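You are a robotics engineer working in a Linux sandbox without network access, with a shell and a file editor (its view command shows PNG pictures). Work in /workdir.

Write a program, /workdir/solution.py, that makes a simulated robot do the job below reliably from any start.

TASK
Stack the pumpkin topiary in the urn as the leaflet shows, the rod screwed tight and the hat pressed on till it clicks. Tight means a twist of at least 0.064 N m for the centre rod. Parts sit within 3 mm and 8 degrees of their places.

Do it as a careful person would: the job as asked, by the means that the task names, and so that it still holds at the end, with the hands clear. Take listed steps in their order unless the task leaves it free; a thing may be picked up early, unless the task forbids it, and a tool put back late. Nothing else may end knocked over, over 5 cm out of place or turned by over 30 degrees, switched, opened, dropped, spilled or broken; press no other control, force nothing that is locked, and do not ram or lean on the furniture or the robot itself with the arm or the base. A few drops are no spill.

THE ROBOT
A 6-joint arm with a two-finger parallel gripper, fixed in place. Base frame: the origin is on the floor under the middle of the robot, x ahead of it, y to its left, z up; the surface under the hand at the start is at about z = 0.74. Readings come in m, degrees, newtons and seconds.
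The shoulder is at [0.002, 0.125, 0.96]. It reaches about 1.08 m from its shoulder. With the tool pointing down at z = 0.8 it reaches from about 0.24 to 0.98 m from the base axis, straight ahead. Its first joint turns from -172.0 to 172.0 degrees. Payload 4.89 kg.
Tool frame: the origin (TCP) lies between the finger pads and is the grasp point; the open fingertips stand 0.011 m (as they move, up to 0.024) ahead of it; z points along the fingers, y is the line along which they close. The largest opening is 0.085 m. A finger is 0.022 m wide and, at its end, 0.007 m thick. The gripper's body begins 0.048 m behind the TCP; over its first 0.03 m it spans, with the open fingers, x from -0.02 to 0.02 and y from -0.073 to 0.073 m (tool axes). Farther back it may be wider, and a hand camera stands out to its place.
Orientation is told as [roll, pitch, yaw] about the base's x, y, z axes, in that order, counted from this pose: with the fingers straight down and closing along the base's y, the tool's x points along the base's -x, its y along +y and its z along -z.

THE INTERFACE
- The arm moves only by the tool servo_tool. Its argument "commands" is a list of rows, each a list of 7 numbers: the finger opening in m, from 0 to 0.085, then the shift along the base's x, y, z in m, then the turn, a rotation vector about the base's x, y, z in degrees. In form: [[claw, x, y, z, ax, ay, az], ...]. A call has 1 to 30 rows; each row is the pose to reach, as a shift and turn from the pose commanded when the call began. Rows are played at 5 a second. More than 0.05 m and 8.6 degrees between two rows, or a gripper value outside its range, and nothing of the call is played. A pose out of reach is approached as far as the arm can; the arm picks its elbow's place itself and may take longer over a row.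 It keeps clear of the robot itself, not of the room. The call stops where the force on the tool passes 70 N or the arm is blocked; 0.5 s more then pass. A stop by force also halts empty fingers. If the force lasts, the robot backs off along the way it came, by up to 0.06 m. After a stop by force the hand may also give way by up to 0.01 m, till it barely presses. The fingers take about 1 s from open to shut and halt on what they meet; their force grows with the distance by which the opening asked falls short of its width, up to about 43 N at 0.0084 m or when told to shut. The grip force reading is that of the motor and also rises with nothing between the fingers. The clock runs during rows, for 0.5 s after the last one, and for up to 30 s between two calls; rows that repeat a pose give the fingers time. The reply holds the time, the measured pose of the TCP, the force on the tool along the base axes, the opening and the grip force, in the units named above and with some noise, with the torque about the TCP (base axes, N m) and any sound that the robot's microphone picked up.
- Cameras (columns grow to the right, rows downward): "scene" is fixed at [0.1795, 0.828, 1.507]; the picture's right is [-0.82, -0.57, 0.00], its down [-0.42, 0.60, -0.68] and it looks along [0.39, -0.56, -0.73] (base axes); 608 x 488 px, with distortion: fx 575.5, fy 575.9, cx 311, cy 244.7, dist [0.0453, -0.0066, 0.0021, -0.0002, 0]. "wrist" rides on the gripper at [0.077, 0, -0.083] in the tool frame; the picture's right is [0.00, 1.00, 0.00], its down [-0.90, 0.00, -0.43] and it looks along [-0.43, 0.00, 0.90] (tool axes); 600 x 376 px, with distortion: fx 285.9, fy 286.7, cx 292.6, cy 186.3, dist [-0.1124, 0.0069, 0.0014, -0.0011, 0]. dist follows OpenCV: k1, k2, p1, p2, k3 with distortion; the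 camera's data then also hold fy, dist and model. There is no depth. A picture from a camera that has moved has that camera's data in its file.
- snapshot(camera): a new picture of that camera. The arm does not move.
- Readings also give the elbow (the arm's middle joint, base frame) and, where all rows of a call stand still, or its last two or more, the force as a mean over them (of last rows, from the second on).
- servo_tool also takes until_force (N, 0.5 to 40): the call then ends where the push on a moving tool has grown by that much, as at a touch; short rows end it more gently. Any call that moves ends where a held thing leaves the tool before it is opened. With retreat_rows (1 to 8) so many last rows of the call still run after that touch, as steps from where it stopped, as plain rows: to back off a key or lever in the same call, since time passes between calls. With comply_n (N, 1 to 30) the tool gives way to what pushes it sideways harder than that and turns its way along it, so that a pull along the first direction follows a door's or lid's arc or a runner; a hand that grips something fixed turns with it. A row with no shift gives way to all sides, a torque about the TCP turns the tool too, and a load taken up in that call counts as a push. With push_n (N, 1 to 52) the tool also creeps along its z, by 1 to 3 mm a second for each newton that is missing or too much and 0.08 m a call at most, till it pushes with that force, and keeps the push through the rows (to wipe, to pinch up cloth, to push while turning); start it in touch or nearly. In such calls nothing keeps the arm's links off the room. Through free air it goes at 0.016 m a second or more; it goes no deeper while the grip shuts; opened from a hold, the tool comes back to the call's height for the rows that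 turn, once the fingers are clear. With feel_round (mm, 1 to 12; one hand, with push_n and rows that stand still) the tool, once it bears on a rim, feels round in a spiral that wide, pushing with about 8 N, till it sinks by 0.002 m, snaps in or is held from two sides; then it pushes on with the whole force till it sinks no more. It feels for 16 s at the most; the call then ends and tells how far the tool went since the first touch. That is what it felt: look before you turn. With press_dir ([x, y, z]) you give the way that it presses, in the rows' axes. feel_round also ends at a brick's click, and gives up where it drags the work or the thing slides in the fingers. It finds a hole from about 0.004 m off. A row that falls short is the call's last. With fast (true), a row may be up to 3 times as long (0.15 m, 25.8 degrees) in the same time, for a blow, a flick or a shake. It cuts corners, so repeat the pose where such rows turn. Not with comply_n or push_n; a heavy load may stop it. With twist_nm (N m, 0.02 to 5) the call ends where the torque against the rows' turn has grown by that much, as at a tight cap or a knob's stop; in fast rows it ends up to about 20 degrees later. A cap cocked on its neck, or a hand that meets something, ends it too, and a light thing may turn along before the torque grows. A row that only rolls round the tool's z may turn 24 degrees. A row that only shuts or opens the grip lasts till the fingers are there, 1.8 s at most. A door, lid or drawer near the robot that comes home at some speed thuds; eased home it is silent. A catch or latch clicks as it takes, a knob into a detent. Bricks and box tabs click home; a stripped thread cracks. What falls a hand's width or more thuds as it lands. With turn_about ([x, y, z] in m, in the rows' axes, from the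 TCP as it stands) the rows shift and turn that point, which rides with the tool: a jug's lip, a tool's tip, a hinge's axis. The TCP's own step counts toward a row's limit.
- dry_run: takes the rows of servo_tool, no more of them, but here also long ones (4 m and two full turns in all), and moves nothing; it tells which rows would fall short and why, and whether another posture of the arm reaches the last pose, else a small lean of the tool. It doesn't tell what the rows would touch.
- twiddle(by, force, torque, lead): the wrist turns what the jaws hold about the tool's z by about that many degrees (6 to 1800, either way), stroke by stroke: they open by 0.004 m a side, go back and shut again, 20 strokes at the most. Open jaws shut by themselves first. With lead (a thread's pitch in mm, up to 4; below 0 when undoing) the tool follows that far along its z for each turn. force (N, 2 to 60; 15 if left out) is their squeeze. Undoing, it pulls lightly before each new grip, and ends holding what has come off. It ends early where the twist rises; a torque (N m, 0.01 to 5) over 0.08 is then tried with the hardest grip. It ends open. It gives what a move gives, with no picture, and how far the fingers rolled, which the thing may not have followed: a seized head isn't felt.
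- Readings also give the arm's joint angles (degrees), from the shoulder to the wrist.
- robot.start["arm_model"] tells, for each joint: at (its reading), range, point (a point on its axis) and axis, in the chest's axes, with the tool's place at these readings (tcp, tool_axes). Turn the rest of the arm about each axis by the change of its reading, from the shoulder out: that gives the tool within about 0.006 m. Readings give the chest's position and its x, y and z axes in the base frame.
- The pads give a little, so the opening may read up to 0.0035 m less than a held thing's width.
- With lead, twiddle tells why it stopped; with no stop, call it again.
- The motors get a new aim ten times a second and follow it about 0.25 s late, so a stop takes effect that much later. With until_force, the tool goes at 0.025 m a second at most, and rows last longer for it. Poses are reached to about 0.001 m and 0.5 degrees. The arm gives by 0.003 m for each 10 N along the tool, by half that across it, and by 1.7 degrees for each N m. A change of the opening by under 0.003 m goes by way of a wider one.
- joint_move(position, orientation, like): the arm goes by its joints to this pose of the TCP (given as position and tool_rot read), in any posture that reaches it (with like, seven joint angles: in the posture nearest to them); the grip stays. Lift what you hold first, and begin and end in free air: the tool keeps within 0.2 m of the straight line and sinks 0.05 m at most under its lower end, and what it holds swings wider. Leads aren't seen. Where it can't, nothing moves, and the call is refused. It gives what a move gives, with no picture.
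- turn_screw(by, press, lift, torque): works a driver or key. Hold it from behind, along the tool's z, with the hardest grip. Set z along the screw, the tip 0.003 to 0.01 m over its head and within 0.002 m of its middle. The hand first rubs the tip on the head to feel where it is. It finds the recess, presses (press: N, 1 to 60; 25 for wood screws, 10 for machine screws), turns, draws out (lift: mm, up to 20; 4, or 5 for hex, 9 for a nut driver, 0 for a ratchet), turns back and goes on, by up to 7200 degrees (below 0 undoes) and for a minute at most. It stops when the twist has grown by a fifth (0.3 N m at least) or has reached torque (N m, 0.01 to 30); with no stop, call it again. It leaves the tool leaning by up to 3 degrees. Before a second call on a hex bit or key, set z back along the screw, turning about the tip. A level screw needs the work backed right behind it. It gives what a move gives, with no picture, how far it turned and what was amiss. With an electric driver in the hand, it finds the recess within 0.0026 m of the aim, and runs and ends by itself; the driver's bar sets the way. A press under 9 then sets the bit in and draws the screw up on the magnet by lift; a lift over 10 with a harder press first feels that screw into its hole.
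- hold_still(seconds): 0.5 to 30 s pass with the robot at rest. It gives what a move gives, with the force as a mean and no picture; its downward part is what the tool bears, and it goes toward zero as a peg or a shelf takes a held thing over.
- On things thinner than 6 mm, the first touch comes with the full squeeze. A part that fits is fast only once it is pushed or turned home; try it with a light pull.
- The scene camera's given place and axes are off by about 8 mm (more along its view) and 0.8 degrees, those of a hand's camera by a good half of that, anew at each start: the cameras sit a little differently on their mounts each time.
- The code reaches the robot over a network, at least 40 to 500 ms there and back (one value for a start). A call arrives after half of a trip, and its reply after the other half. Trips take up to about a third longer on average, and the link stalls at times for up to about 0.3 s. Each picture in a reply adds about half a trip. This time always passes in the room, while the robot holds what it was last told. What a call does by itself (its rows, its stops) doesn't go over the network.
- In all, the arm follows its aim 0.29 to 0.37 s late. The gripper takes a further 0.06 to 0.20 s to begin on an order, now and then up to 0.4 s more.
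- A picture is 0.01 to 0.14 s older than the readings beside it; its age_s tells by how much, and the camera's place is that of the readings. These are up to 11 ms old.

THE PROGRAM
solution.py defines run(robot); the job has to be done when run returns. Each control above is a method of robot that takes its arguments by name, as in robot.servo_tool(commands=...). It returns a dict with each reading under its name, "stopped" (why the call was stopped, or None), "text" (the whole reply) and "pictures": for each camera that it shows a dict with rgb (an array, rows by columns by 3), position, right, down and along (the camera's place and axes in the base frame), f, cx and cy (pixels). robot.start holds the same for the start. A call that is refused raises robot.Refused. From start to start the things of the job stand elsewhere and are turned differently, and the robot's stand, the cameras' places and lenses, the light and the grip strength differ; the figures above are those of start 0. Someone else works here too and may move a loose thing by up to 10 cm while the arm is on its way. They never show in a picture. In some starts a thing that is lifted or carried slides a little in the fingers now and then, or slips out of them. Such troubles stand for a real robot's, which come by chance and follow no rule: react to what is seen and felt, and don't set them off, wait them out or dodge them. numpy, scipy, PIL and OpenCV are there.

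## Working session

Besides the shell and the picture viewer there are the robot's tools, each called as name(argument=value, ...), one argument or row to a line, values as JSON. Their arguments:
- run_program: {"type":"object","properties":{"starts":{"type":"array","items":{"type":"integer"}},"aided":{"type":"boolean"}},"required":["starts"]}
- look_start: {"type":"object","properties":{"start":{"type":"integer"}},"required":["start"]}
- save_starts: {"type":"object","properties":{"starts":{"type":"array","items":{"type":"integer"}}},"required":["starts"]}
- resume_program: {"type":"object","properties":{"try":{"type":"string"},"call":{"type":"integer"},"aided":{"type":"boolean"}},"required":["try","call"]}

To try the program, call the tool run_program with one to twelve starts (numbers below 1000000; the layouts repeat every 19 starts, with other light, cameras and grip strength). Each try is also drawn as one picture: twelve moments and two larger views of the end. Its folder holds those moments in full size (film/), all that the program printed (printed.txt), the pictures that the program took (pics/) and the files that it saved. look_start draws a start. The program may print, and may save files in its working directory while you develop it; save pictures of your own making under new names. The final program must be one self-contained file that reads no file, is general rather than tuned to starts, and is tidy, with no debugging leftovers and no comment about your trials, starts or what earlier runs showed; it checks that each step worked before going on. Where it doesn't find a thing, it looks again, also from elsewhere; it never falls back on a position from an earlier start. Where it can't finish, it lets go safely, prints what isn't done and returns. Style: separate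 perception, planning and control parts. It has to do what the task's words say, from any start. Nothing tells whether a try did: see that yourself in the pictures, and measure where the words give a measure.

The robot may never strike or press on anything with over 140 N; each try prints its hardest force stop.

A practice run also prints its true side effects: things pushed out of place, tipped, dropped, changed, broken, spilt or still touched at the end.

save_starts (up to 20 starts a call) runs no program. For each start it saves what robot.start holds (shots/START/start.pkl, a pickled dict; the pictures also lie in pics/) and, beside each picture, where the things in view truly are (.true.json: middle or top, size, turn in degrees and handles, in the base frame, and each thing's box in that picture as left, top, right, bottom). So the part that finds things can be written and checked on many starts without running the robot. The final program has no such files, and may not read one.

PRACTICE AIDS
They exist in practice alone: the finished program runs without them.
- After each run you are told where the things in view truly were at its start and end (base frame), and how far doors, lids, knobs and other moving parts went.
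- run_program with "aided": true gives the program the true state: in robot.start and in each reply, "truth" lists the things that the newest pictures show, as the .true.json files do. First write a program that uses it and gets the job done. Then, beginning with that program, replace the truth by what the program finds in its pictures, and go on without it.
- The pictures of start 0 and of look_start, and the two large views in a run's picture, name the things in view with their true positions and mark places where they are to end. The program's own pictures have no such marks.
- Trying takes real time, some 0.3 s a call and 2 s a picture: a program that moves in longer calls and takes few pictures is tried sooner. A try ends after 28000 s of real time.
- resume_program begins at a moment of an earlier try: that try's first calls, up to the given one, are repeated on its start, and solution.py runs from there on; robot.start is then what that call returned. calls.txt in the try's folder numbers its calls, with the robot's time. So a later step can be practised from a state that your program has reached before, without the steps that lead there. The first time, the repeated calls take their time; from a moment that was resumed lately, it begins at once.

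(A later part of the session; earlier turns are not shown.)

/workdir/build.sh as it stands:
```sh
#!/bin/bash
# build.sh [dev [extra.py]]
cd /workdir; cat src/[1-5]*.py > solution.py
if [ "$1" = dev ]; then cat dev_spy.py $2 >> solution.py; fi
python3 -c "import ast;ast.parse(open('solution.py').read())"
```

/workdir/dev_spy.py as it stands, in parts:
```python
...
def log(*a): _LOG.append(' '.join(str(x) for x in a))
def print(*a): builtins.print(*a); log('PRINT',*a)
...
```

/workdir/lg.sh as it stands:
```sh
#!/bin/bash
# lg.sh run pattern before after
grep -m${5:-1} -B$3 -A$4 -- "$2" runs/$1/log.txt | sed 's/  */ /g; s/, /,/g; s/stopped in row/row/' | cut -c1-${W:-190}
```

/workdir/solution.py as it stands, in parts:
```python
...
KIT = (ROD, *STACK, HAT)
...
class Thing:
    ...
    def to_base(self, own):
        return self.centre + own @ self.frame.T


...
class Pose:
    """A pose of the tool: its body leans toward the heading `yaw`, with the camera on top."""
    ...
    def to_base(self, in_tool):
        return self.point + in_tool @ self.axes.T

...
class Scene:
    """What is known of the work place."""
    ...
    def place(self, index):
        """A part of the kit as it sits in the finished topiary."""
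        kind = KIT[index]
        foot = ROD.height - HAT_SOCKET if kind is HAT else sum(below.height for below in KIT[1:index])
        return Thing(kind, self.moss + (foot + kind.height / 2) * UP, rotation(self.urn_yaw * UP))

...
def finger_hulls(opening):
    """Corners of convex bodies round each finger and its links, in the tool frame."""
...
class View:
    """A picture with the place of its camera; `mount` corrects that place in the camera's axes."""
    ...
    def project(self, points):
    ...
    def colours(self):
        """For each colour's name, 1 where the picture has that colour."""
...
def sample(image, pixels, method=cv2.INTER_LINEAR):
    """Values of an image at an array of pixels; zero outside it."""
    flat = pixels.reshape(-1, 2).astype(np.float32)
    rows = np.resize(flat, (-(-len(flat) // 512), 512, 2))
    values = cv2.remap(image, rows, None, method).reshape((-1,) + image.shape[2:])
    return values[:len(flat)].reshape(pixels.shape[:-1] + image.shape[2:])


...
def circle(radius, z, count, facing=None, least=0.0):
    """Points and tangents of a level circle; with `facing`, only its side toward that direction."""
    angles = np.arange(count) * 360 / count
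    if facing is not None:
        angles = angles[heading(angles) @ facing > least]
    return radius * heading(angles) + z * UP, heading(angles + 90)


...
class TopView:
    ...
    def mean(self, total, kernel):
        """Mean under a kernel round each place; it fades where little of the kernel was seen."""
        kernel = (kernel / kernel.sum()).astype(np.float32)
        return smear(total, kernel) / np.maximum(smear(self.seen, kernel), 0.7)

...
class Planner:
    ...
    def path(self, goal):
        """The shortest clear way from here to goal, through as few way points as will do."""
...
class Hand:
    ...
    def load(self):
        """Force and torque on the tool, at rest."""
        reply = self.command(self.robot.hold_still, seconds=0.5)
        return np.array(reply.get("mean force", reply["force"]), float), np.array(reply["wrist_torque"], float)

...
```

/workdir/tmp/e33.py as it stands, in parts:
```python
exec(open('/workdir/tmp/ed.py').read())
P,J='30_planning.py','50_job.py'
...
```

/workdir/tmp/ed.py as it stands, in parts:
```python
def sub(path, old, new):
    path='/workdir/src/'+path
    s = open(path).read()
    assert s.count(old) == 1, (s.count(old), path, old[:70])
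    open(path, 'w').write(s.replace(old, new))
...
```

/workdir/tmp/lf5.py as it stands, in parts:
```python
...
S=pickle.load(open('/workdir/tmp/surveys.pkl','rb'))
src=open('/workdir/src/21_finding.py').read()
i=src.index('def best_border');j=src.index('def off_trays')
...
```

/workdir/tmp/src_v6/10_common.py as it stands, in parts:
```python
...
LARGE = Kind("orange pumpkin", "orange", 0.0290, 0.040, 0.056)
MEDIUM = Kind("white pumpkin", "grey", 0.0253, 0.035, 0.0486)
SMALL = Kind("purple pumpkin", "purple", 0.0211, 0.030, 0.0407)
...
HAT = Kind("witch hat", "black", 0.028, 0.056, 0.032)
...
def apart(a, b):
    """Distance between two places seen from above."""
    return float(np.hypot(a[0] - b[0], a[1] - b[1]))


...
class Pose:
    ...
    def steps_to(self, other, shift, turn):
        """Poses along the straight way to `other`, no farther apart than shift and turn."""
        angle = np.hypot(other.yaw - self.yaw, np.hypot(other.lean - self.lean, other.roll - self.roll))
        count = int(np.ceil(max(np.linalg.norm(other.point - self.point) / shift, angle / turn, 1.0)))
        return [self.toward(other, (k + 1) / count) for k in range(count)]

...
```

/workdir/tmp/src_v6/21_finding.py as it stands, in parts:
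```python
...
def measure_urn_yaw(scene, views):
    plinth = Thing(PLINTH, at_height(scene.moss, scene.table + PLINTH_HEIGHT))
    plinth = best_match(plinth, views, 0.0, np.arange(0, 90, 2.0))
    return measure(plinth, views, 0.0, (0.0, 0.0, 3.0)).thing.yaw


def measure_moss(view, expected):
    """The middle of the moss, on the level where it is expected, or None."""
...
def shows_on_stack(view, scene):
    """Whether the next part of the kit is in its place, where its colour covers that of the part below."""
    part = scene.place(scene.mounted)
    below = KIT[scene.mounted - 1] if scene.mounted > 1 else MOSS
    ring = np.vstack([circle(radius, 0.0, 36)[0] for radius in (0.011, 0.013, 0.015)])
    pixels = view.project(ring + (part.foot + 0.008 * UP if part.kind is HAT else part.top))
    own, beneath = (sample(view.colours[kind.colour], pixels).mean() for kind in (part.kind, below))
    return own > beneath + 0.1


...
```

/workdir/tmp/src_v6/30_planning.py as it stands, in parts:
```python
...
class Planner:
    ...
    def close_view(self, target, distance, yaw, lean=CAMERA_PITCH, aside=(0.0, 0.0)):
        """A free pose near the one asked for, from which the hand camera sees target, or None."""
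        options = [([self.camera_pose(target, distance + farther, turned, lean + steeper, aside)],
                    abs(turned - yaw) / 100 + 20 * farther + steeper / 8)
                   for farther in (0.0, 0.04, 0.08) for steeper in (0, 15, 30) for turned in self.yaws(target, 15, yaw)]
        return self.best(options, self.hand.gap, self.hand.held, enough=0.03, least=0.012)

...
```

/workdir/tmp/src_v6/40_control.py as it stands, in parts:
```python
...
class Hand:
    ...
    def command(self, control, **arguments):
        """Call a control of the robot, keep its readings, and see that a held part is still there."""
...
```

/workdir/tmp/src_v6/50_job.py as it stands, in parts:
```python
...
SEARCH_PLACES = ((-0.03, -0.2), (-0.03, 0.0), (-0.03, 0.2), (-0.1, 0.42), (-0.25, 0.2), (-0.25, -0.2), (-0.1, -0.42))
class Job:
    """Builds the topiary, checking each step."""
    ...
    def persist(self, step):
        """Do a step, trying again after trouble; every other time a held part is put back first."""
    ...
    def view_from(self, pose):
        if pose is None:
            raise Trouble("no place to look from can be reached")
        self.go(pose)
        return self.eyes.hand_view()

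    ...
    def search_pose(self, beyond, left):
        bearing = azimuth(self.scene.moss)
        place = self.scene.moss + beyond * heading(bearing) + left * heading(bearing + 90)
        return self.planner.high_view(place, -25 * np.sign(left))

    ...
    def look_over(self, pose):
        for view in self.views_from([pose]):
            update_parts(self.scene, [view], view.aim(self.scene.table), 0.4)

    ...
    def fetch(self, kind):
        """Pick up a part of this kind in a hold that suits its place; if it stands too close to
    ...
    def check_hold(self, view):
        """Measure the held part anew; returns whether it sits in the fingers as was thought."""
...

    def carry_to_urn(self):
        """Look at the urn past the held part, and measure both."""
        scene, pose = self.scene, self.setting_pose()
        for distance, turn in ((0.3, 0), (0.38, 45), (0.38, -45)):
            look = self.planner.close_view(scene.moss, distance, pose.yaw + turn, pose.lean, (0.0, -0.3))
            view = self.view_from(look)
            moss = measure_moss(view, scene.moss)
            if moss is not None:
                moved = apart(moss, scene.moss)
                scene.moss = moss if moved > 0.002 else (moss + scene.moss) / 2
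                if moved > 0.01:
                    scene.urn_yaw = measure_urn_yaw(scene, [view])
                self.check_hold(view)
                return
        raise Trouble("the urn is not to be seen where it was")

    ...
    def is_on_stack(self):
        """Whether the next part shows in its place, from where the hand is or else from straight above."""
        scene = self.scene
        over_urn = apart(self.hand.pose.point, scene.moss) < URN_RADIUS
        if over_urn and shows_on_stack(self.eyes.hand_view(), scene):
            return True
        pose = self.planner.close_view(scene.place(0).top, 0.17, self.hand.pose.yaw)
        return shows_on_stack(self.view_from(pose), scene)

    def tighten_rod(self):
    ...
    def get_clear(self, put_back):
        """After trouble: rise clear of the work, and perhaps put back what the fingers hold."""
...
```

```bash
cd /workdir && cat > tmp/margins2.py <<'E'
import sys,glob,pickle,numpy as np,cv2
sys.path.insert(0,'/workdir')
import solution as S
rows=[]
for d in sorted(sum([glob.glob(f'/workdir/runs/{r}_start*') for r in ('018','019','025','031','038','044')],[])):
    try: L=pickle.load(open(d+'/log.pkl','rb'))
    except Exception: continue
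    for e in L:
        if e['cam']!='wrist' or 'is_on_stack' not in e['tag'] and 'shows' not in e['tag'] and 'tighten' not in e['tag']: continue
        if 'tighten' not in e['tag'] and 'set_on' not in e['tag'] and 'let_go' not in e['tag']: continue
        p=dict(e['pic']); p['rgb']=cv2.imdecode(p['rgb'],1); r=e['reading']
        pose=S.Pose(np.array(r['position']),*r['tool_rot'][::-1])
        v=S.View(p,e['mount'],[pose.to_base(c) for c in S.finger_hulls(r['grip_width'])])
        m0=e['mounted']-('tighten' in e['tag'])
        for m,pos in ((m0,1),(m0+1,0)):
            if not 1<=m<=6: continue
            sc=S.Scene(moss=e['moss'],mounted=m)
            part=sc.place(m); below=S.KIT[m-1] if m>1 else S.MOSS
            ring=np.vstack([S.circle(x,0.0,36)[0] for x in (0.011,0.013,0.015)])
            px=v.project(ring+(part.foot+0.008*S.UP if part.kind is S.HAT else part.top))
            own,ben=(float(S.sample(v.colours[k.colour],px).mean()) for k in (part.kind,below))
            rows.append((m,pos,own,ben,d[-11:]))
for m in range(1,7):
    for pos in (1,0):
        a=np.array([r[2:4] for r in rows if r[:2]==(m,pos)])
        if len(a): print(m,S.KIT[m].name,'there' if pos else 'absent',len(a),'own',np.percentile(a[:,0],[0,50,100]).round(2),'beneath',np.percentile(a[:,1],[0,50,100]).round(2),'diff',np.percentile(a[:,0]-a[:,1],[0,5,50,95,100]).round(2))
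E
timeout 500 python3 tmp/margins2.py
```

```text
1 orange pumpkin there 24 own [0.41 0.56 0.81] beneath [0. 0. 0.] diff [0.41 0.43 0.56 0.78 0.81]
1 orange pumpkin absent 70 own [0.   0.   0.01] beneath [0.64 0.66 0.69] diff [-0.69 -0.68 -0.66 -0.64 -0.63]
2 leaf collar there 23 own [0.56 0.77 0.83] beneath [0. 0. 0.] diff [0.56 0.59 0.77 0.79 0.83]
2 leaf collar absent 24 own [0. 0. 0.] beneath [0.45 0.59 0.82] diff [-0.82 -0.79 -0.59 -0.47 -0.45]
3 white pumpkin there 24 own [0.2  0.82 0.91] beneath [0. 0. 0.] diff [0.2  0.25 0.82 0.9  0.91]
3 white pumpkin absent 23 own [0. 0. 0.] beneath [0.6  0.78 0.95] diff [-0.95 -0.9  -0.78 -0.66 -0.6 ]
4 leaf collar there 24 own [0.6  0.9  0.96] beneath [0. 0. 0.] diff [0.6  0.65 0.9  0.94 0.96]
4 leaf collar absent 24 own [0. 0. 0.] beneath [0.18 0.86 0.95] diff [-0.95 -0.95 -0.86 -0.24 -0.18]
5 purple pumpkin there 24 own [0.99 1.   1.  ] beneath [0. 0. 0.] diff [0.99 0.99 1.   1.   1.  ]
5 purple pumpkin absent 24 own [0. 0. 0.] beneath [0.7  0.93 0.99] diff [-0.99 -0.97 -0.93 -0.79 -0.7 ]
6 witch hat there 24 own [0.55 0.65 0.74] beneath [0. 0. 0.] diff [0.55 0.57 0.65 0.69 0.74]
6 witch hat absent 24 own [0.   0.   0.04] beneath [0.91 0.97 1.  ] diff [-1.   -1.   -0.97 -0.9  -0.88]
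```

```bash
cd /workdir && grep -H "Trying again" runs/0{14,18,19,25,31,38,44}_*/printed.txt | sed 's/runs\///; s/\/printed.txt:Trying again//' | awk -F: '{a[$2]=a[$2]" "$1} END{for(k in a) print k":"a[k]}' | cut -c1-260; python3 - <<'E'
import glob,re,numpy as np
for f in sorted(sum([glob.glob(f'/workdir/runs/{r}_start*/log.txt') for r in ('018','019','025','031','038','044')],[])):
    n=0
    for l in open(f):
        if l.startswith('M moss'):
            n+=1
            m=re.findall(r'\[([^\]]*)\]',l)
            if len(m)<2: print(f[14:26],n,'None'); continue
            d=np.array(m[1].split(),float)
            if np.linalg.norm(d)>3: print(f[14:26],'look',n,d)
E
```

```text
 the orange pumpkin is no longer where it was.: 018_start3 019_start33 025_start2 025_start46
 the centre rod sticks before it is on its place.: 014_start5
 the leaf collar slipped out of the fingers.: 014_start9 018_start5 025_start40 025_start9 038_start53 044_start61
 the views of the urn do not agree.: 014_start9 018_start24 018_start25 025_start39 025_start39 025_start39 025_start39 025_start39 025_start39 038_start52
 the fingers shut to 0 mm, which does not suit the leaf collar.: 031_start149 031_start47 038_start51 044_start60
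 the orange pumpkin does not sit in the fingers as it should.: 031_start39
 the fingers met something on their way down to the witch hat.: 038_start40
 the orange pumpkin found nothing to sit on.: 031_start39
 the centre rod is not to be seen.: 014_start5 014_start5 014_start5 014_start5
 the purple pumpkin is no longer where it was.: 014_start10 014_start14 014_start2 014_start2 014_start4 018_start8
 the witch hat is no longer where it was.: 044_start59
 the fingers cannot get at the witch hat.: 014_start11 014_start11 014_start11 014_start11 014_start11
 the leaf collar is no longer where it was.: 019_start38 038_start58
 the white pumpkin is no longer where it was.: 018_start26 031_start134 038_start5 044_start62 044_start69
 the arm did not get to where it was sent.: 044_start60
044_start64/ 4 None
```

```bash
cd /workdir && cat > tmp/e34.py <<'E'
exec(open('/workdir/tmp/ed.py').read())
sub('src/21_finding.py','    return own > beneath + 0.1\n','    return own > beneath\n')
sub('src/50_job.py','''            view = self.view_from(look)
            moss = measure_moss(view, scene.moss)
            if moss is not None:
                moved = apart(moss, scene.moss)
                scene.moss = moss if moved > 0.002 else (moss + scene.moss) / 2
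                if moved > 0.01:
                    scene.urn_yaw = measure_urn_yaw(scene, [view])
                self.check_hold(view)
                return
''','''            view = self.view_from(look)
            if self.track_urn(view):
                self.check_hold(view)
                return
''')
sub('src/50_job.py','''    def carry_to_urn(self):
''','''    def track_urn(self, view):
        """Measure the urn anew; returns whether the view shows it."""
        scene = self.scene
        moss = measure_moss(view, scene.moss)
        if moss is None:
            return False
        moved = apart(moss, scene.moss)
        scene.moss = moss if moved > 0.002 else (moss + scene.moss) / 2
        if moved > 0.01:
            scene.urn_yaw = measure_urn_yaw(scene, [view])
        return True

    def carry_to_urn(self):
''')
sub('src/50_job.py','''        pose = self.planner.close_view(scene.place(0).top, 0.17, self.hand.pose.yaw)
        return shows_on_stack(self.view_from(pose), scene)
''','''        view = self.view_from(self.planner.close_view(scene.place(0).top, 0.17, self.hand.pose.yaw))
        self.track_urn(view)
        return shows_on_stack(view, scene)
''')
E
cat tmp/ed.py; python3 tmp/e34.py && ./build.sh dev && git diff --no-index --stat tmp/src_v6 src | tail -3
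```

```text
def sub(path, old, new):
    path='/workdir/src/'+path
    s = open(path).read()
    assert s.count(old) == 1, (s.count(old), path, old[:70])
    open(path, 'w').write(s.replace(old, new))
def between(path, a, b, new):
    path='/workdir/src/'+path
    s = open(path).read()
    assert s.count(a) == 1, (s.count(a), a)
    i = s.index(a); j = len(s) if b is None else s.index(b, i + 1)
    open(path, 'w').write(s[:i] + new + s[j:])Traceback (most recent call last):
  File "/workdir/tmp/e34.py", line 2, in <module>
    sub('src/21_finding.py','    return own > beneath + 0.1\n','    return own > beneath\n')
    ~~~^^^^^^^^^^^^^^^^^^^^^^^^^^^^^^^^^^^^^^^^^^^^^^^^^^^^^^^^^^^^^^^^^^^^^^^^^^^^^^^^^^^^^
  File "<string>", line 3, in sub
FileNotFoundError: [Errno 2] No such file or directory: '/workdir/src/src/21_finding.py'
```

```bash
cd /workdir && sed -i "s#'src/#'#" tmp/e34.py && python3 tmp/e34.py && ./build.sh dev && git diff --no-index --stat tmp/src_v6 src | tail -3; cat tmp/lint.py | head -30
```

```text
import ast,re,collections,builtins
src=open('/workdir/solution.py').read(); t=ast.parse(src)
words=collections.Counter(re.findall(r'\w+',src))
defs=[]
for n in ast.walk(t):
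    if isinstance(n,(ast.FunctionDef,ast.ClassDef)):
        defs.append(n.name)
        if isinstance(n,ast.FunctionDef):
            loads={x.id for x in ast.walk(n) if isinstance(x,ast.Name) and isinstance(x.ctx,ast.Load)}
            for a in n.args.args:
                if a.arg not in loads and a.arg!='self': print('unused arg',n.name,a.arg)
            for x in ast.walk(n):
                if isinstance(x,ast.Name) and isinstance(x.ctx,ast.Store) and x.id not in loads and x.id!='_': print('unused local',n.name,x.id)
            if n.end_lineno-n.lineno>34: print('long',n.name,n.end_lineno-n.lineno)
    if isinstance(n,ast.Name) and isinstance(n.ctx,ast.Store): defs.append(n.id)
    if isinstance(n,ast.Attribute) and isinstance(n.ctx,ast.Store): defs.append(n.attr)
    if isinstance(n,ast.alias): defs.append(n.asname or n.name)
    if isinstance(n,ast.arg): defs.append(n.arg)
    if isinstance(n,ast.ExceptHandler) and n.name: defs.append(n.name)
print('once:',[d for d in set(defs) if words[d]==1])
print('undefined:',{n.id for n in ast.walk(t) if isinstance(n,ast.Name)}-set(defs)-set(dir(builtins)))
for i,l in enumerate(src.splitlines()):
    if len(l)>120: print(i+1,len(l),l.strip()[:110])
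print(len(src.splitlines()))bash: git: command not found
```

run_program(
  starts=[61,71,72,73,74,75,76,77,78,79,80,81],
  aided=true,
)

```text
start 61: the program ran to its end; ended at 531 s after 312 calls; force stops 0; side effects: none; picture: runs/045_start61/film.png
truly, at the start (base frame, m): granite urn middle [0.807, 0.121, 0.781], turned -171.0 degrees; large bored pumpkin middle [1.05, 0.027, 0.76], turned 169.0 degrees; leaf collar middle [0.642, 0.01, 0.744], turned 40.0 degrees; medium bored pumpkin middle [0.979, -0.034, 0.761], turned -6.0 degrees; leaf collar middle [0.7, -0.045, 0.744], turned 20.0 degrees; small bored pumpkin middle [0.808, -0.135, 0.755], turned -67.0 degrees; centre rod middle [0.721, 0.247, 0.814], turned -45.0 degrees; witch hat middle [0.602, 0.249, 0.772], turned 57.0 degrees; orange t-shirt middle [0.604, 0.497, 0.776], its own corners (two of the hem, then the upper outer ends) [[0.659, 0.44, 0.742], [0.601, 0.484, 0.742], [0.635, 0.596, 0.741], [0.583, 0.4, 0.741]], the middle of its top edge [0.554, 0.564, 0.745], 20% lying open
truly, at the end (base frame, m): granite urn middle [0.807, 0.121, 0.781], turned -171.0 degrees; large bored pumpkin middle [0.807, 0.121, 0.83], turned -174.0 degrees; leaf collar middle [0.808, 0.121, 0.898], turned 53.0 degrees; medium bored pumpkin middle [0.807, 0.12, 0.876], turned 17.0 degrees; leaf collar middle [0.807, 0.121, 0.854], turned 7.0 degrees; small bored pumpkin middle [0.808, 0.12, 0.918], turned -127.0 degrees; witch hat middle [0.807, 0.121, 0.962], turned 60.0 degrees; trimming tray middle [0.658, 0.233, 0.752], turned -45.0 degrees
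Trying again: the purple pumpkin slipped out of the fingers.
Done: the rod is tight, all parts are stacked on it, and the hat has clicked.

start 71: the program ran to its end; ended at 503 s after 282 calls; force stops 0; side effects: none; picture: runs/045_start71/film.png
truly, at the start (base frame, m): granite urn middle [0.349, -0.701, 0.781], turned -166.0 degrees; large bored pumpkin middle [0.18, -0.71, 0.764], turned 153.0 degrees; leaf collar middle [0.629, -0.541, 0.744], turned 111.0 degrees; medium bored pumpkin middle [0.122, -0.61, 0.761], turned -136.0 degrees; leaf collar middle [0.519, -0.487, 0.744], turned -160.0 degrees; small bored pumpkin middle [0.327, -0.509, 0.755], turned 54.0 degrees; centre rod middle [0.515, -0.735, 0.814], turned -180.0 degrees; witch hat middle [0.601, -0.629, 0.772], turned 21.0 degrees; pumpkin tray middle [0.17, -0.68, 0.746], turned -180.0 degrees
truly, at the end (base frame, m): granite urn middle [0.349, -0.701, 0.781], turned -166.0 degrees; large bored pumpkin middle [0.35, -0.701, 0.83], turned 102.0 degrees; leaf collar middle [0.348, -0.701, 0.898], turned 101.0 degrees; medium bored pumpkin middle [0.35, -0.701, 0.876], turned -78.0 degrees; leaf collar middle [0.349, -0.701, 0.854], turned -169.0 degrees; small bored pumpkin middle [0.349, -0.701, 0.918], turned 57.0 degrees; witch hat middle [0.349, -0.701, 0.962], turned 24.0 degrees
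Done: the rod is tight, all parts are stacked on it, and the hat has clicked.

start 72: the program ran to its end; ended at 562 s after 284 calls; force stops 0; side effects: none; picture: runs/045_start72/film.png
truly, at the start (base frame, m): granite urn middle [0.582, 0.342, 0.781], turned -169.0 degrees; large bored pumpkin middle [0.463, 0.281, 0.76], turned -68.0 degrees; leaf collar middle [0.46, 0.705, 0.744], turned 28.0 degrees; medium bored pumpkin middle [0.643, 0.143, 0.761], turned 76.0 degrees; leaf collar middle [0.461, 0.383, 0.744], turned -115.0 degrees; small bored pumpkin middle [0.692, 0.394, 0.755], turned 101.0 degrees; centre rod middle [0.637, 0.51, 0.814], turned -86.0 degrees; witch hat middle [0.517, 0.577, 0.772], turned -119.0 degrees
truly, at the end (base frame, m): granite urn middle [0.582, 0.342, 0.781], turned -169.0 degrees; large bored pumpkin middle [0.582, 0.343, 0.83], turned -75.0 degrees; leaf collar middle [0.583, 0.342, 0.898], turned 15.0 degrees; medium bored pumpkin middle [0.582, 0.341, 0.876], turned 105.0 degrees; leaf collar middle [0.582, 0.341, 0.854], turned -121.0 degrees; small bored pumpkin middle [0.582, 0.343, 0.918], turned 104.0 degrees; witch hat middle [0.582, 0.342, 0.962], turned -119.0 degrees; pumpkin tray middle [0.577, 0.141, 0.746], turned -93.0 degrees
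Done: the rod is tight, all parts are stacked on it, and the hat has clicked.

start 73: the program ran to its end; ended at 562 s after 282 calls; force stops 0; side effects: none; picture: runs/045_start73/film.png
truly, at the start (base frame, m): granite urn middle [0.315, -0.605, 0.781], turned 101.0 degrees; large bored pumpkin middle [0.352, -0.766, 0.76], turned -117.0 degrees; leaf collar middle [0.489, -0.831, 0.744], turned -54.0 degrees; medium bored pumpkin middle [0.058, -0.516, 0.757], turned -179.0 degrees; leaf collar middle [0.504, -0.549, 0.744], turned -39.0 degrees; small bored pumpkin middle [0.251, -0.789, 0.755], turned -103.0 degrees; centre rod middle [0.465, -0.735, 0.814], turned -180.0 degrees; witch hat middle [0.629, -0.67, 0.768], turned -86.0 degrees
truly, at the end (base frame, m): granite urn middle [0.315, -0.605, 0.781], turned 101.0 degrees; large bored pumpkin middle [0.315, -0.606, 0.83], turned -126.0 degrees; leaf collar middle [0.315, -0.605, 0.898], turned -36.0 degrees; medium bored pumpkin middle [0.315, -0.606, 0.876], turned -171.0 degrees; leaf collar middle [0.315, -0.606, 0.854], turned -35.0 degrees; small bored pumpkin middle [0.315, -0.606, 0.918], turned -126.0 degrees; witch hat middle [0.315, -0.605, 0.962], turned -86.0 degrees
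Done: the rod is tight, all parts are stacked on it, and the hat has clicked.

start 74: the program ran to its end; ended at 520 s after 301 calls; force stops 0; side effects: none; picture: runs/045_start74/film.png
truly, at the start (base frame, m): granite urn middle [0.356, 0.561, 0.781], turned -77.0 degrees; large bored pumpkin middle [0.57, 0.692, 0.764], turned 102.0 degrees; leaf collar middle [0.005, 0.615, 0.744], turned 10.0 degrees; medium bored pumpkin middle [0.499, 0.653, 0.761], turned -179.0 degrees; leaf collar middle [0.357, 0.766, 0.744], turned -70.0 degrees; small bored pumpkin middle [0.447, 0.818, 0.755], turned 175.0 degrees; centre rod middle [0.185, 0.735, 0.814], turned 0.0 degrees; witch hat middle [0.205, 0.65, 0.772], turned -84.0 degrees
truly, at the end (base frame, m): granite urn middle [0.356, 0.561, 0.781], turned -77.0 degrees; large bored pumpkin middle [0.357, 0.561, 0.83], turned 102.0 degrees; leaf collar middle [0.356, 0.562, 0.898], turned 11.0 degrees; medium bored pumpkin middle [0.356, 0.562, 0.876], turned -169.0 degrees; leaf collar middle [0.357, 0.561, 0.854], turned -79.0 degrees; small bored pumpkin middle [0.356, 0.562, 0.918], turned -169.0 degrees; witch hat middle [0.356, 0.561, 0.962], turned -84.0 degrees
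Trying again: the white pumpkin is no longer where it was.
Done: the rod is tight, all parts are stacked on it, and the hat has clicked.

start 75: the program ran to its end; ended at 494 s after 282 calls; force stops 0; side effects: none; picture: runs/045_start75/film.png
truly, at the start (base frame, m): granite urn middle [0.373, -0.52, 0.781], turned -79.0 degrees; large bored pumpkin middle [0.41, -0.708, 0.76], turned 168.0 degrees; leaf collar middle [0.486, -0.436, 0.744], turned -116.0 degrees; medium bored pumpkin middle [0.205, -0.446, 0.757], turned -35.0 degrees; leaf collar middle [0.316, -0.703, 0.744], turned 4.0 degrees; small bored pumpkin middle [0.133, -0.627, 0.759], turned 138.0 degrees; centre rod middle [0.515, -0.685, 0.814], turned -180.0 degrees; witch hat middle [0.513, -0.582, 0.772], turned -9.0 degrees; pumpkin tray middle [0.17, -0.63, 0.746], turned -180.0 degrees
truly, at the end (base frame, m): granite urn middle [0.373, -0.52, 0.781], turned -79.0 degrees; large bored pumpkin middle [0.372, -0.521, 0.83], turned -171.0 degrees; leaf collar middle [0.373, -0.52, 0.854], turned -126.0 degrees; medium bored pumpkin middle [0.373, -0.52, 0.876], turned -36.0 degrees; leaf collar middle [0.373, -0.52, 0.898], turned 9.0 degrees; small bored pumpkin middle [0.373, -0.52, 0.918], turned 144.0 degrees; witch hat middle [0.373, -0.52, 0.962], turned -9.0 degrees
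Done: the rod is tight, all parts are stacked on it, and the hat has clicked.

start 76: the program ran to its end; ended at 492 s after 283 calls; force stops 0; side effects: none; picture: runs/045_start76/film.png
truly, at the start (base frame, m): granite urn middle [0.598, 0.268, 0.781], turned 44.0 degrees; large bored pumpkin middle [0.387, 0.292, 0.76], turned 104.0 degrees; leaf collar middle [0.535, 0.598, 0.744], turned -42.0 degrees; medium bored pumpkin middle [0.559, 0.11, 0.761], turned -59.0 degrees; leaf collar middle [0.616, 0.473, 0.748], turned 74.0 degrees; small bored pumpkin middle [0.661, 0.119, 0.759], turned 178.0 degrees; centre rod middle [0.635, 0.415, 0.814], turned -90.0 degrees; witch hat middle [0.401, 0.508, 0.768], turned 54.0 degrees; trimming tray middle [0.58, 0.45, 0.752], turned -90.0 degrees
truly, at the end (base frame, m): granite urn middle [0.598, 0.268, 0.781], turned 44.0 degrees; large bored pumpkin middle [0.598, 0.268, 0.83], turned 88.0 degrees; leaf collar middle [0.598, 0.269, 0.898], turned -47.0 degrees; medium bored pumpkin middle [0.599, 0.268, 0.876], turned -47.0 degrees; leaf collar middle [0.599, 0.268, 0.854], turned 88.0 degrees; small bored pumpkin middle [0.598, 0.269, 0.918], turned 178.0 degrees; witch hat middle [0.598, 0.268, 0.962], turned 54.0 degrees; pumpkin tray middle [0.593, 0.073, 0.746], turned -93.0 degrees
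Done: the rod is tight, all parts are stacked on it, and the hat has clicked.

start 77: the program ran to its end; ended at 497 s after 288 calls; force stops 0; side effects: none; picture: runs/045_start77/film.png
truly, at the start (base frame, m): granite urn middle [0.249, -0.553, 0.781], turned -60.0 degrees; large bored pumpkin middle [0.122, -0.604, 0.764], turned -82.0 degrees; leaf collar middle [0.315, -0.724, 0.744], turned 64.0 degrees; medium bored pumpkin middle [-0.076, -0.597, 0.757], turned -6.0 degrees; leaf collar middle [0.434, -0.661, 0.748], turned 47.0 degrees; small bored pumpkin middle [0.132, -0.722, 0.759], turned 113.0 degrees; centre rod middle [0.415, -0.735, 0.814], turned -180.0 degrees; witch hat middle [0.222, -0.786, 0.768], turned -56.0 degrees
truly, at the end (base frame, m): granite urn middle [0.249, -0.553, 0.781], turned -60.0 degrees; large bored pumpkin middle [0.249, -0.553, 0.83], turned -104.0 degrees; leaf collar middle [0.249, -0.553, 0.854], turned 76.0 degrees; medium bored pumpkin middle [0.248, -0.552, 0.876], turned -14.0 degrees; leaf collar middle [0.248, -0.553, 0.898], turned 31.0 degrees; small bored pumpkin middle [0.248, -0.553, 0.918], turned 121.0 degrees; witch hat middle [0.249, -0.553, 0.962], turned -56.0 degrees
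Done: the rod is tight, all parts are stacked on it, and the hat has clicked.

start 78: the program ran to its end; ended at 566 s after 658 calls; force stops 0; side effects: none; picture: runs/045_start78/film.png
truly, at the start (base frame, m): granite urn middle [0.221, -0.591, 0.781], turned 179.0 degrees; large bored pumpkin middle [0.01, -0.422, 0.76], turned -150.0 degrees; leaf collar middle [0.508, -0.541, 0.744], turned -100.0 degrees; medium bored pumpkin middle [0.154, -0.755, 0.757], turned 117.0 degrees; leaf collar middle [0.268, -0.736, 0.744], turned 67.0 degrees; small bored pumpkin middle [-0.121, -0.51, 0.755], turned 46.0 degrees; centre rod middle [0.365, -0.685, 0.814], turned -180.0 degrees; witch hat middle [0.397, -0.609, 0.772], turned 33.0 degrees; pumpkin tray middle [0.009, -0.637, 0.746], turned 178.0 degrees
truly, at the end (base frame, m): granite urn middle [0.221, -0.591, 0.781], turned 179.0 degrees; large bored pumpkin middle [0.221, -0.591, 0.83], turned -133.0 degrees; leaf collar middle [0.221, -0.591, 0.898], turned -89.0 degrees; medium bored pumpkin middle [0.22, -0.59, 0.876], turned 137.0 degrees; leaf collar middle [0.22, -0.591, 0.854], turned 47.0 degrees; small bored pumpkin middle [0.222, -0.591, 0.918], turned 47.0 degrees; witch hat middle [0.221, -0.591, 0.962], turned 33.0 degrees; trimming tray middle [0.4, -0.63, 0.752], turned -180.0 degrees
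Done: the rod is tight, all parts are stacked on it, and the hat has clicked.

start 79: the program ran to its end; ended at 530 s after 300 calls; force stops 0; side effects: none; picture: runs/045_start79/film.png
truly, at the start (base frame, m): granite urn middle [0.308, -0.552, 0.781], turned -119.0 degrees; large bored pumpkin middle [0.125, -0.824, 0.76], turned -125.0 degrees; leaf collar middle [0.328, -0.812, 0.744], turned 176.0 degrees; medium bored pumpkin middle [0.108, -0.435, 0.757], turned -63.0 degrees; leaf collar middle [0.285, -0.667, 0.744], turned 91.0 degrees; small bored pumpkin middle [0.25, -0.809, 0.755], turned 68.0 degrees; centre rod middle [0.456, -0.729, 0.814], turned 173.0 degrees; witch hat middle [0.477, -0.63, 0.772], turned -151.0 degrees; pumpkin tray middle [0.12, -0.68, 0.746], turned 180.0 degrees
truly, at the end (base frame, m): granite urn middle [0.308, -0.552, 0.781], turned -119.0 degrees; large bored pumpkin middle [0.307, -0.552, 0.83], turned -123.0 degrees; leaf collar middle [0.309, -0.552, 0.898], turned -166.0 degrees; medium bored pumpkin middle [0.308, -0.553, 0.876], turned -78.0 degrees; leaf collar middle [0.307, -0.552, 0.854], turned 103.0 degrees; witch hat middle [0.308, -0.552, 0.962], turned -151.0 degrees
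Done: the rod is tight, all parts are stacked on it, and the hat has clicked.

start 80: the program ran to its end; ended at 522 s after 324 calls; force stops 0; side effects: none; picture: runs/045_start80/film.png
truly, at the start (base frame, m): granite urn middle [0.807, 0.121, 0.781], turned -171.0 degrees; large bored pumpkin middle [1.05, 0.027, 0.76], turned 169.0 degrees; leaf collar middle [0.642, 0.01, 0.744], turned 40.0 degrees; medium bored pumpkin middle [0.979, -0.034, 0.761], turned -6.0 degrees; leaf collar middle [0.7, -0.045, 0.744], turned 20.0 degrees; small bored pumpkin middle [0.808, -0.135, 0.755], turned -67.0 degrees; centre rod middle [0.721, 0.247, 0.814], turned -45.0 degrees; witch hat middle [0.602, 0.249, 0.772], turned 57.0 degrees; orange t-shirt middle [0.604, 0.497, 0.776], its own corners (two of the hem, then the upper outer ends) [[0.659, 0.44, 0.742], [0.601, 0.484, 0.742], [0.635, 0.596, 0.741], [0.583, 0.4, 0.741]], the middle of its top edge [0.554, 0.564, 0.745], 20% lying open
truly, at the end (base frame, m): granite urn middle [0.807, 0.121, 0.781], turned -171.0 degrees; large bored pumpkin middle [0.808, 0.12, 0.83], turned -172.0 degrees; leaf collar middle [0.808, 0.12, 0.898], turned 53.0 degrees; medium bored pumpkin middle [0.807, 0.12, 0.876], turned 8.0 degrees; leaf collar middle [0.808, 0.12, 0.854], turned 8.0 degrees; small bored pumpkin middle [0.807, 0.121, 0.918], turned -82.0 degrees; witch hat middle [0.807, 0.121, 0.962], turned 57.0 degrees; trimming tray middle [0.657, 0.233, 0.752], turned -45.0 degrees
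Trying again: the fingers shut to 0 mm, which does not suit the leaf collar.
Done: the rod is tight, all parts are stacked on it, and the hat has clicked.

start 81: the program ran to its end; ended at 566 s after 298 calls; force stops 0; side effects: none; picture: runs/045_start81/film.png
truly, at the start (base frame, m): granite urn middle [0.352, -0.608, 0.781], turned -178.0 degrees; large bored pumpkin middle [0.326, -0.435, 0.76], turned 129.0 degrees; leaf collar middle [0.55, -0.764, 0.744], turned -179.0 degrees; medium bored pumpkin middle [0.209, -0.583, 0.761], turned -23.0 degrees; leaf collar middle [0.437, -0.505, 0.744], turned -102.0 degrees; small bored pumpkin middle [0.165, -0.704, 0.759], turned 30.0 degrees; centre rod middle [0.53, -0.672, 0.814], turned 175.0 degrees; witch hat middle [0.415, -0.756, 0.768], turned 124.0 degrees; pumpkin tray middle [0.16, -0.626, 0.746], turned -164.0 degrees; trimming tray middle [0.569, -0.62, 0.752], turned 175.0 degrees
truly, at the end (base frame, m): granite urn middle [0.352, -0.608, 0.781], turned -178.0 degrees; large bored pumpkin middle [0.351, -0.608, 0.83], turned 135.0 degrees; leaf collar middle [0.352, -0.607, 0.898], turned -180.0 degrees; medium bored pumpkin middle [0.352, -0.607, 0.876], turned -45.0 degrees; leaf collar middle [0.352, -0.608, 0.854], turned -90.0 degrees; small bored pumpkin middle [0.351, -0.607, 0.918], turned 90.0 degrees; witch hat middle [0.352, -0.608, 0.962], turned 124.0 degrees
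Trying again: the white pumpkin is no longer where it was.
Done: the rod is tight, all parts are stacked on it, and the hat has clicked.
```

```bash
cd /workdir; for r in 045_start61 044_start61 038_start53 025_start40 025_start9 018_start5; do echo == $r; W=200 ./lg.sh $r "slipped out" 4 1 | grep -v "^M \| # "; done
```

```text
== 045_start61
 . 232 take.set_opening 448.5 [0.8004,-0.1383,0.769] [0.2,26.7,-149.4] F [0.09,0.42,0.15] T [0.04,0.03,-0.03] g 0.0404 29.8 
 . 233 fetch.pick 449.9 [0.8012,-0.1389,0.829] [0.2,26.7,-149.4] F [0.0,-0.2,-1.1] T [0.01,0.0,-0.01] g 0.0404 30.5 foot 0.7999 
 . 234 pick.load 451.0 [0.8011,-0.1389,0.8287] [0.2,26.7,-149.4] F [-0.01,0.23,-0.1] T [0.02,0.01,0.0] g 0.0404 30.5 foot 0.7996 
 . 238 carry_to_urn 453.4 [0.7386,-0.014,0.9195] [0.2,27.0,-154.1] F [-0.8,1.6,0.7] T [-0.09,-0.05,-0.02] g 0.0 14.3 foot 0.8904 dry3 row 7: the held thing left the tool 
PRINT Trying again: the purple pumpkin slipped out of the fingers.
 . 239 get_clear.set_opening 455.1 [0.7395,-0.0169,0.919] [0.3,27.0,-154.2] F [0.1,0.0,0.28] T [0.02,-0.04,-0.01] g 0.0119 0.1 
== 044_start61
 . 146 find_mouth.line_up 350.3 [0.8039,0.1192,0.9784] [0.1,26.8,-150.5] F [-0.3,-0.1,-0.5] T [0.0,-0.02,-0.01] g 0.0432 30.4 foot 0.9526 
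 . 147 find_mouth.line_up 351.4 [0.8037,0.1194,0.9758] [0.1,26.8,-150.5] F [0.3,-0.6,-0.2] T [0.0,0.03,0.04] g 0.0432 30.2 foot 0.9500 
 . 148 find_mouth.feel_along 353.6 [0.8029,0.1188,0.9667] [0.1,26.8,-150.5] F [0.1,-0.1,-1.0] T [-0.03,0.04,-0.01] g 0.0432 30.3 foot 0.9409 
 . 149 slide_on.feel_along 357.0 [0.8034,0.116,0.9095] [0.5,26.5,-150.6] F [0.6,-5.2,1.0] T [-0.34,0.0,0.01] g 0.0261 9.8 foot 0.8837 row 14: TOUCH 
PRINT Trying again: the leaf collar slipped out of the fingers.
 . 150 get_clear.set_opening 359.4 [0.8032,0.1158,0.9092] [0.7,26.4,-150.5] F [0.02,-1.08,-0.44] T [-0.01,-0.04,0.0] g 0.0388 0.0 
== 038_start53
 . 217 line_up_over_urn 496.0 [0.5821,0.3391,0.9956] [-0.6,28.1,-103.1] F [-1.1,0.3,0.9] T [-0.03,-0.03,-0.02] g 0.0001 13.9 foot 0.9637 dry2 row 5: the held thing left the tool {'heard': 'thud'}
PRINT Trying again: the leaf collar slipped out of the fingers.
 . 218 get_clear.set_opening 498.0 [0.5822,0.339,0.9956] [-0.6,28.2,-103.1] F [-0.02,0.14,0.07] T [-0.02,-0.04,-0.04] g 0.012 0.1 
== 025_start40
 . 212 pick.feel_along 420.1 [0.5121,-0.5402,0.7665] [-0.4,26.8,12.6] F [-0.1,0.4,-0.3] T [0.03,-0.02,0.04] g 0.0602 0.1 
 . 213 take.set_opening 422.3 [0.5119,-0.5404,0.7664] [-0.4,26.8,12.6] F [-0.07,0.02,0.07] T [-0.02,0.0,0.03] g 0.043 26.5 
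 . 214 fetch.pick 423.6 [0.5127,-0.5417,0.8267] [-0.3,27.1,12.7] F [-0.6,-0.3,0.0] T [0.03,0.03,0.0] g 0.043 25.9 foot 0.8000 
 . 218 carry_to_urn 425.3 [0.4429,-0.5439,0.8883] [-0.4,26.9,15.5] F [-0.8,0.2,-0.5] T [-0.03,0.0,0.03] g 0.0016 1.7 foot 0.8616 dry3 row 5: the held thing left the tool 
PRINT Trying again: the leaf collar slipped out of the fingers.
 . 219 get_clear.set_opening 427.1 [0.4464,-0.5436,0.8879] [-0.7,26.8,15.4] F [0.2,0.16,0.04] T [0.0,0.0,-0.02] g 0.0139 0.0 
== 025_start9
 . 133 pick.feel_along 369.2 [0.3777,-0.4687,0.7654] [-0.1,26.8,-154.7] F [0.4,1.0,-0.4] T [0.01,0.0,0.02] g 0.0591 0.1 
 . 134 take.set_opening 371.3 [0.378,-0.4677,0.7656] [-0.1,26.8,-154.7] F [-0.13,0.11,-0.04] T [0.0,-0.05,0.01] g 0.0432 21.2 
 . 135 fetch.pick 372.8 [0.3767,-0.4674,0.824] [-0.1,26.8,-154.7] F [-0.1,0.5,-0.9] T [0.05,-0.04,0.02] g 0.0432 20.5 foot 0.7982 
 . 139 carry_to_urn 376.0 [0.294,-0.5992,0.9402] [-0.1,27.1,-161.3] F [-1.0,0.4,-0.6] T [0.0,-0.06,0.01] g 0.0 16.7 foot 0.9144 dry3 row 8: the held thing left the tool 
PRINT Trying again: the leaf collar slipped out of the fingers.
 . 140 get_clear.set_opening 377.9 [0.2959,-0.5974,0.9398] [0.1,27.0,-160.8] F [-0.06,-0.07,-0.28] T [0.01,0.05,0.02] g 0.0118 0.2 
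== 018_start5
 . 199 pick.feel_along 448.2 [0.5529,-0.7605,0.7779] [0.0,27.2,46.2] F [0.3,-0.2,0.5] T [-0.01,0.01,-0.05] g 0.0604 0.0 
 . 200 pick.feel_along 449.9 [0.555,-0.7606,0.7671] [0.0,27.2,46.2] F [0.4,-0.8,0.5] T [0.03,0.0,0.01] g 0.0604 0.0 
 . 201 take.set_opening 451.7 [0.555,-0.7606,0.7671] [0.0,27.2,46.2] F [0.07,-0.38,-0.09] T [-0.02,0.0,-0.04] g 0.0471 37.5 
 . 202 fetch.pick 453.4 [0.554,-0.7606,0.826] [-0.3,27.2,46.1] F [0.3,-0.2,0.1] T [-0.03,0.01,0.03] g 0.0021 1.4 foot 0.7990 row 3: the held thing left the tool 
PRINT Trying again: the leaf collar slipped out of the fingers.
 . 203 get_clear.set_opening 455.3 [0.5541,-0.7606,0.826] [-0.3,27.2,46.1] F [-0.06,-0.11,0.03] T [-0.02,0.01,0.02] g 0.0138 0.1 
```

```bash
cd /workdir && W=200 ./lg.sh 045_start61 "slipped out" 0 22 | cut -c1-170; cat exp13.py
```

```text
PRINT Trying again: the purple pumpkin slipped out of the fingers.
 . 239 get_clear.set_opening 455.1 [0.7395,-0.0169,0.919] [0.3,27.0,-154.2] F [0.1,0.0,0.28] T [0.02,-0.04,-0.01] g 0.0119 0.1 
 . 242 is_on_stack 457.3 [0.7768,0.1052,1.0081] [-0.1,25.5,-154.0] F [0.4,-0.4,-0.1] T [-0.01,-0.03,0.01] g 0.0119 0.1 dry2 
 # 243 PIC 40 wrist is_on_stack
M moss [0.80688528 0.1204051 0.80988748] [0.2 0.3 0. ] err [-0.1 -0.6 28.9] truetilt 0 yawerr -9.0
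M shows_on_stack False
 . 246 locate.look_over 463.3 [0.7794,-0.0845,1.0723] [0.0,15.2,5.7] F [0.5,-0.1,-0.1] T [0.01,0.02,0.0] g 0.0852 0.0 dry2 
 # 247 PIC 41 wrist locate.look_over
M update_parts [('witch ',[0.602,0.249]),('purple',[0.74,-0.113])] known 2
 . 251 locate.close_views 466.7 [0.7745,-0.1114,0.8461] [0.2,25.2,0.9] F [0.6,0.0,0.3] T [0.01,-0.01,0.02] g 0.0852 0.1 dry3 
 # 252 PIC 42 wrist locate.close_views
M update_parts [('purple',[0.739,-0.112])] known 2
 . 255 fetch.pick 468.8 [0.7451,-0.1125,0.8188] [-0.1,27.3,3.9] F [0.5,-0.5,0.3] T [0.01,0.01,0.02] g 0.0574 0.1 dry2 
 # 256 PIC 43 wrist fetch.pick
M confirm purple pumpkin [ 0.7395 -0.1125 0.7549] tilt 0.0 sup 0.87 vis 1.00 moved [ 0.3 -0.1 0. ] err [-0.5 -0.5 -0.1] truetilt 0 yawerr 2.3
 . 257 pick.feel_along 471.5 [0.7453,-0.1125,0.7783] [-0.1,27.4,3.9] F [0.1,0.6,-0.2] T [0.0,-0.02,0.02] g 0.0574 0.1 
 . 258 pick.feel_along 473.0 [0.7472,-0.1127,0.7685] [-0.1,27.4,3.9] F [0.5,0.1,0.2] T [0.02,0.0,0.01] g 0.0574 0.1 
 . 259 take.set_opening 474.8 [0.7472,-0.1127,0.7688] [-0.1,27.4,3.9] F [0.21,-0.04,0.24] T [-0.02,0.04,-0.03] g 0.0413 30.7 
 . 260 fetch.pick 476.1 [0.7464,-0.1142,0.8283] [-0.1,27.4,3.9] F [0.8,-0.5,-0.2] T [0.02,-0.01,0.02] g 0.0413 30.6 foot 0.7994 
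 . 261 pick.load 477.2 [0.7464,-0.1142,0.8281] [-0.1,27.3,3.9] F [-0.07,0.11,-0.09] T [-0.02,-0.03,0.02] g 0.0413 30.3 foot 0.7992 
 . 265 carry_to_urn 481.8 [0.8156,0.2468,0.9864] [0.0,27.2,86.1] F [-0.1,0.5,-0.7] T [0.0,0.0,0.0] g 0.0413 30.6 foot 0.9575 dry3 
 # 266 PIC 44 wrist carry_to_urn
M moss [0.80709896 0.12071129 0.80988748] [0.3 0.5 0. ] err [ 0.1 -0.3 28.9] truetilt 0 yawerr -9.0

_watch('measure_fallen_collar'); _watch('find_leaf_patches')
def _run(robot):
    job=Job(robot); job.persist(job.survey); sc,hand=job.scene,job.hand
    rng=np.random.default_rng(int(abs(hand.pose.point[0])*1e6)); job.rod_above=lambda:0.085
    states=[]; snap=robot.snapshot
    def snapshot(**k):
        r=snap(**k)
        if hand.held is None: states.extend((t['centre'],t['tilt']) for t in r['truth'] if 'leaf ' in t['name'] and (3<t['tilt']<177 or t['centre'][2]>.751) and t['centre'][2]<.83)
        return r
    robot.snapshot=snapshot
    def get():
        if hand.held is None:
            if job.home is not None:
                job.lay_out_collars(); n=len(states); job.look_over(job.search_pose(*SEARCH_PLACES[1]))
                if len(states)>n: print('STILL',states[-1])
            job.fetch(COLLAR)
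    what=''
    for n in range(7):
        states.clear(); log('CYCLE',n)
        try: job.persist(get); ok='ok'
        except Trouble: ok='FAILED'
        if n: print(n,what,states[:1],ok)
        if ok=='FAILED' or n==6: break
        for _ in range(50):
            what=rng.choice(['rim','rim','rim','rim','plinth','plinth','part','high']); d=heading(rng.uniform(0,360)); lean=27; z=.79
            if what=='rim':
                t=sc.trays[rng.integers(2)]; rr=np.arange(0,.2,.001); p=t.centre+d*(rr[np.abs(tray_distance(t,t.centre+rr[:,None]*d)).argmin()]+rng.uniform(-.022,.018))
            elif what=='plinth': p=sc.moss+d*rng.uniform(.075,.095)
            elif what=='part': p=rng.choice([q for q in sc.loose if q.kind is not ROD]).centre+d*rng.uniform(.025,.04); z=.81
            else: p=sc.moss+d*rng.uniform(.07,.2); z=.95
            pose=job.planner.best([([Pose(p,y,lean).with_tool_point_at(hand.held.centre,at_height(p,z+dz))],dz*100) for y in job.planner.yaws(p,30) for dz in (0,.02,.04)],.07,hand.held,least=.004)
            if pose is not None and np.hypot(*p[:2])<.9: break
        if pose is None: break
        try: job.go(pose)
        except Trouble as t: print('exp',t); what='?'
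        hand.set_opening(.07); job.get_clear(False)
    if hand.held: job.put_down()
```

```bash
cd /workdir && cat > exp17.py <<'E'

def _run(robot):
    job=Job(robot); job.persist(job.survey); sc,hand=job.scene,job.hand
    rng=np.random.default_rng(int(abs(hand.pose.point[0])*1e6)); job.rod_above=lambda:0.085
    names={LARGE:'large',MEDIUM:'medium',SMALL:'small',HAT:'witch'}; alive=list(names); out=[]
    for n in range(14):
        if not alive: break
        kind=alive[n%len(alive)]; log('CYCLE',n)
        try: job.persist(lambda: hand.held is not None or job.fetch(kind))
        except Trouble: out.append(names[kind]+':nofetch'); alive.remove(kind); continue
        start=hand.pose; look=job.planner.close_view(sc.moss,0.3,start.yaw,start.lean,(0.0,-0.3))
        route=job.planner.path(look)
        poses=[p for a,b in zip([start]+route,route) for p in a.steps_to(b,hand.ROW_SHIFT,hand.ROW_TURN)][:27]
        k=int(rng.integers(0,len(poses))); poses=poses[:k+3]; rows=hand.rows(poses)
        for r in rows[k:]: r[0]=0.085
        z=poses[min(k+1,len(poses)-1)].point[2]; hand.held=None; hand.opening=0.085
        hand.command(robot.servo_tool,commands=rows+rows[-1:]); job.get_clear(False); t=[]
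        for place in SEARCH_PLACES:
            job.look_over(job.search_pose(*place)); t=[t for t in robot.truth if t['name'].startswith(names[kind])]
            if t: break
        out.append('%s %.2f>%s'%(names[kind],z,'lost' if not t else '%d@%.3f r%.2f'%(t[0]['tilt'],t[0]['centre'][2],apart(t[0]['centre'],sc.moss))))
        if not t or 5<t[0]['tilt']<175 or t[0]['centre'][2]>.78: alive.remove(kind)
    print('; '.join(out))
E
./build.sh dev exp17.py
```

```text
(no output)
```

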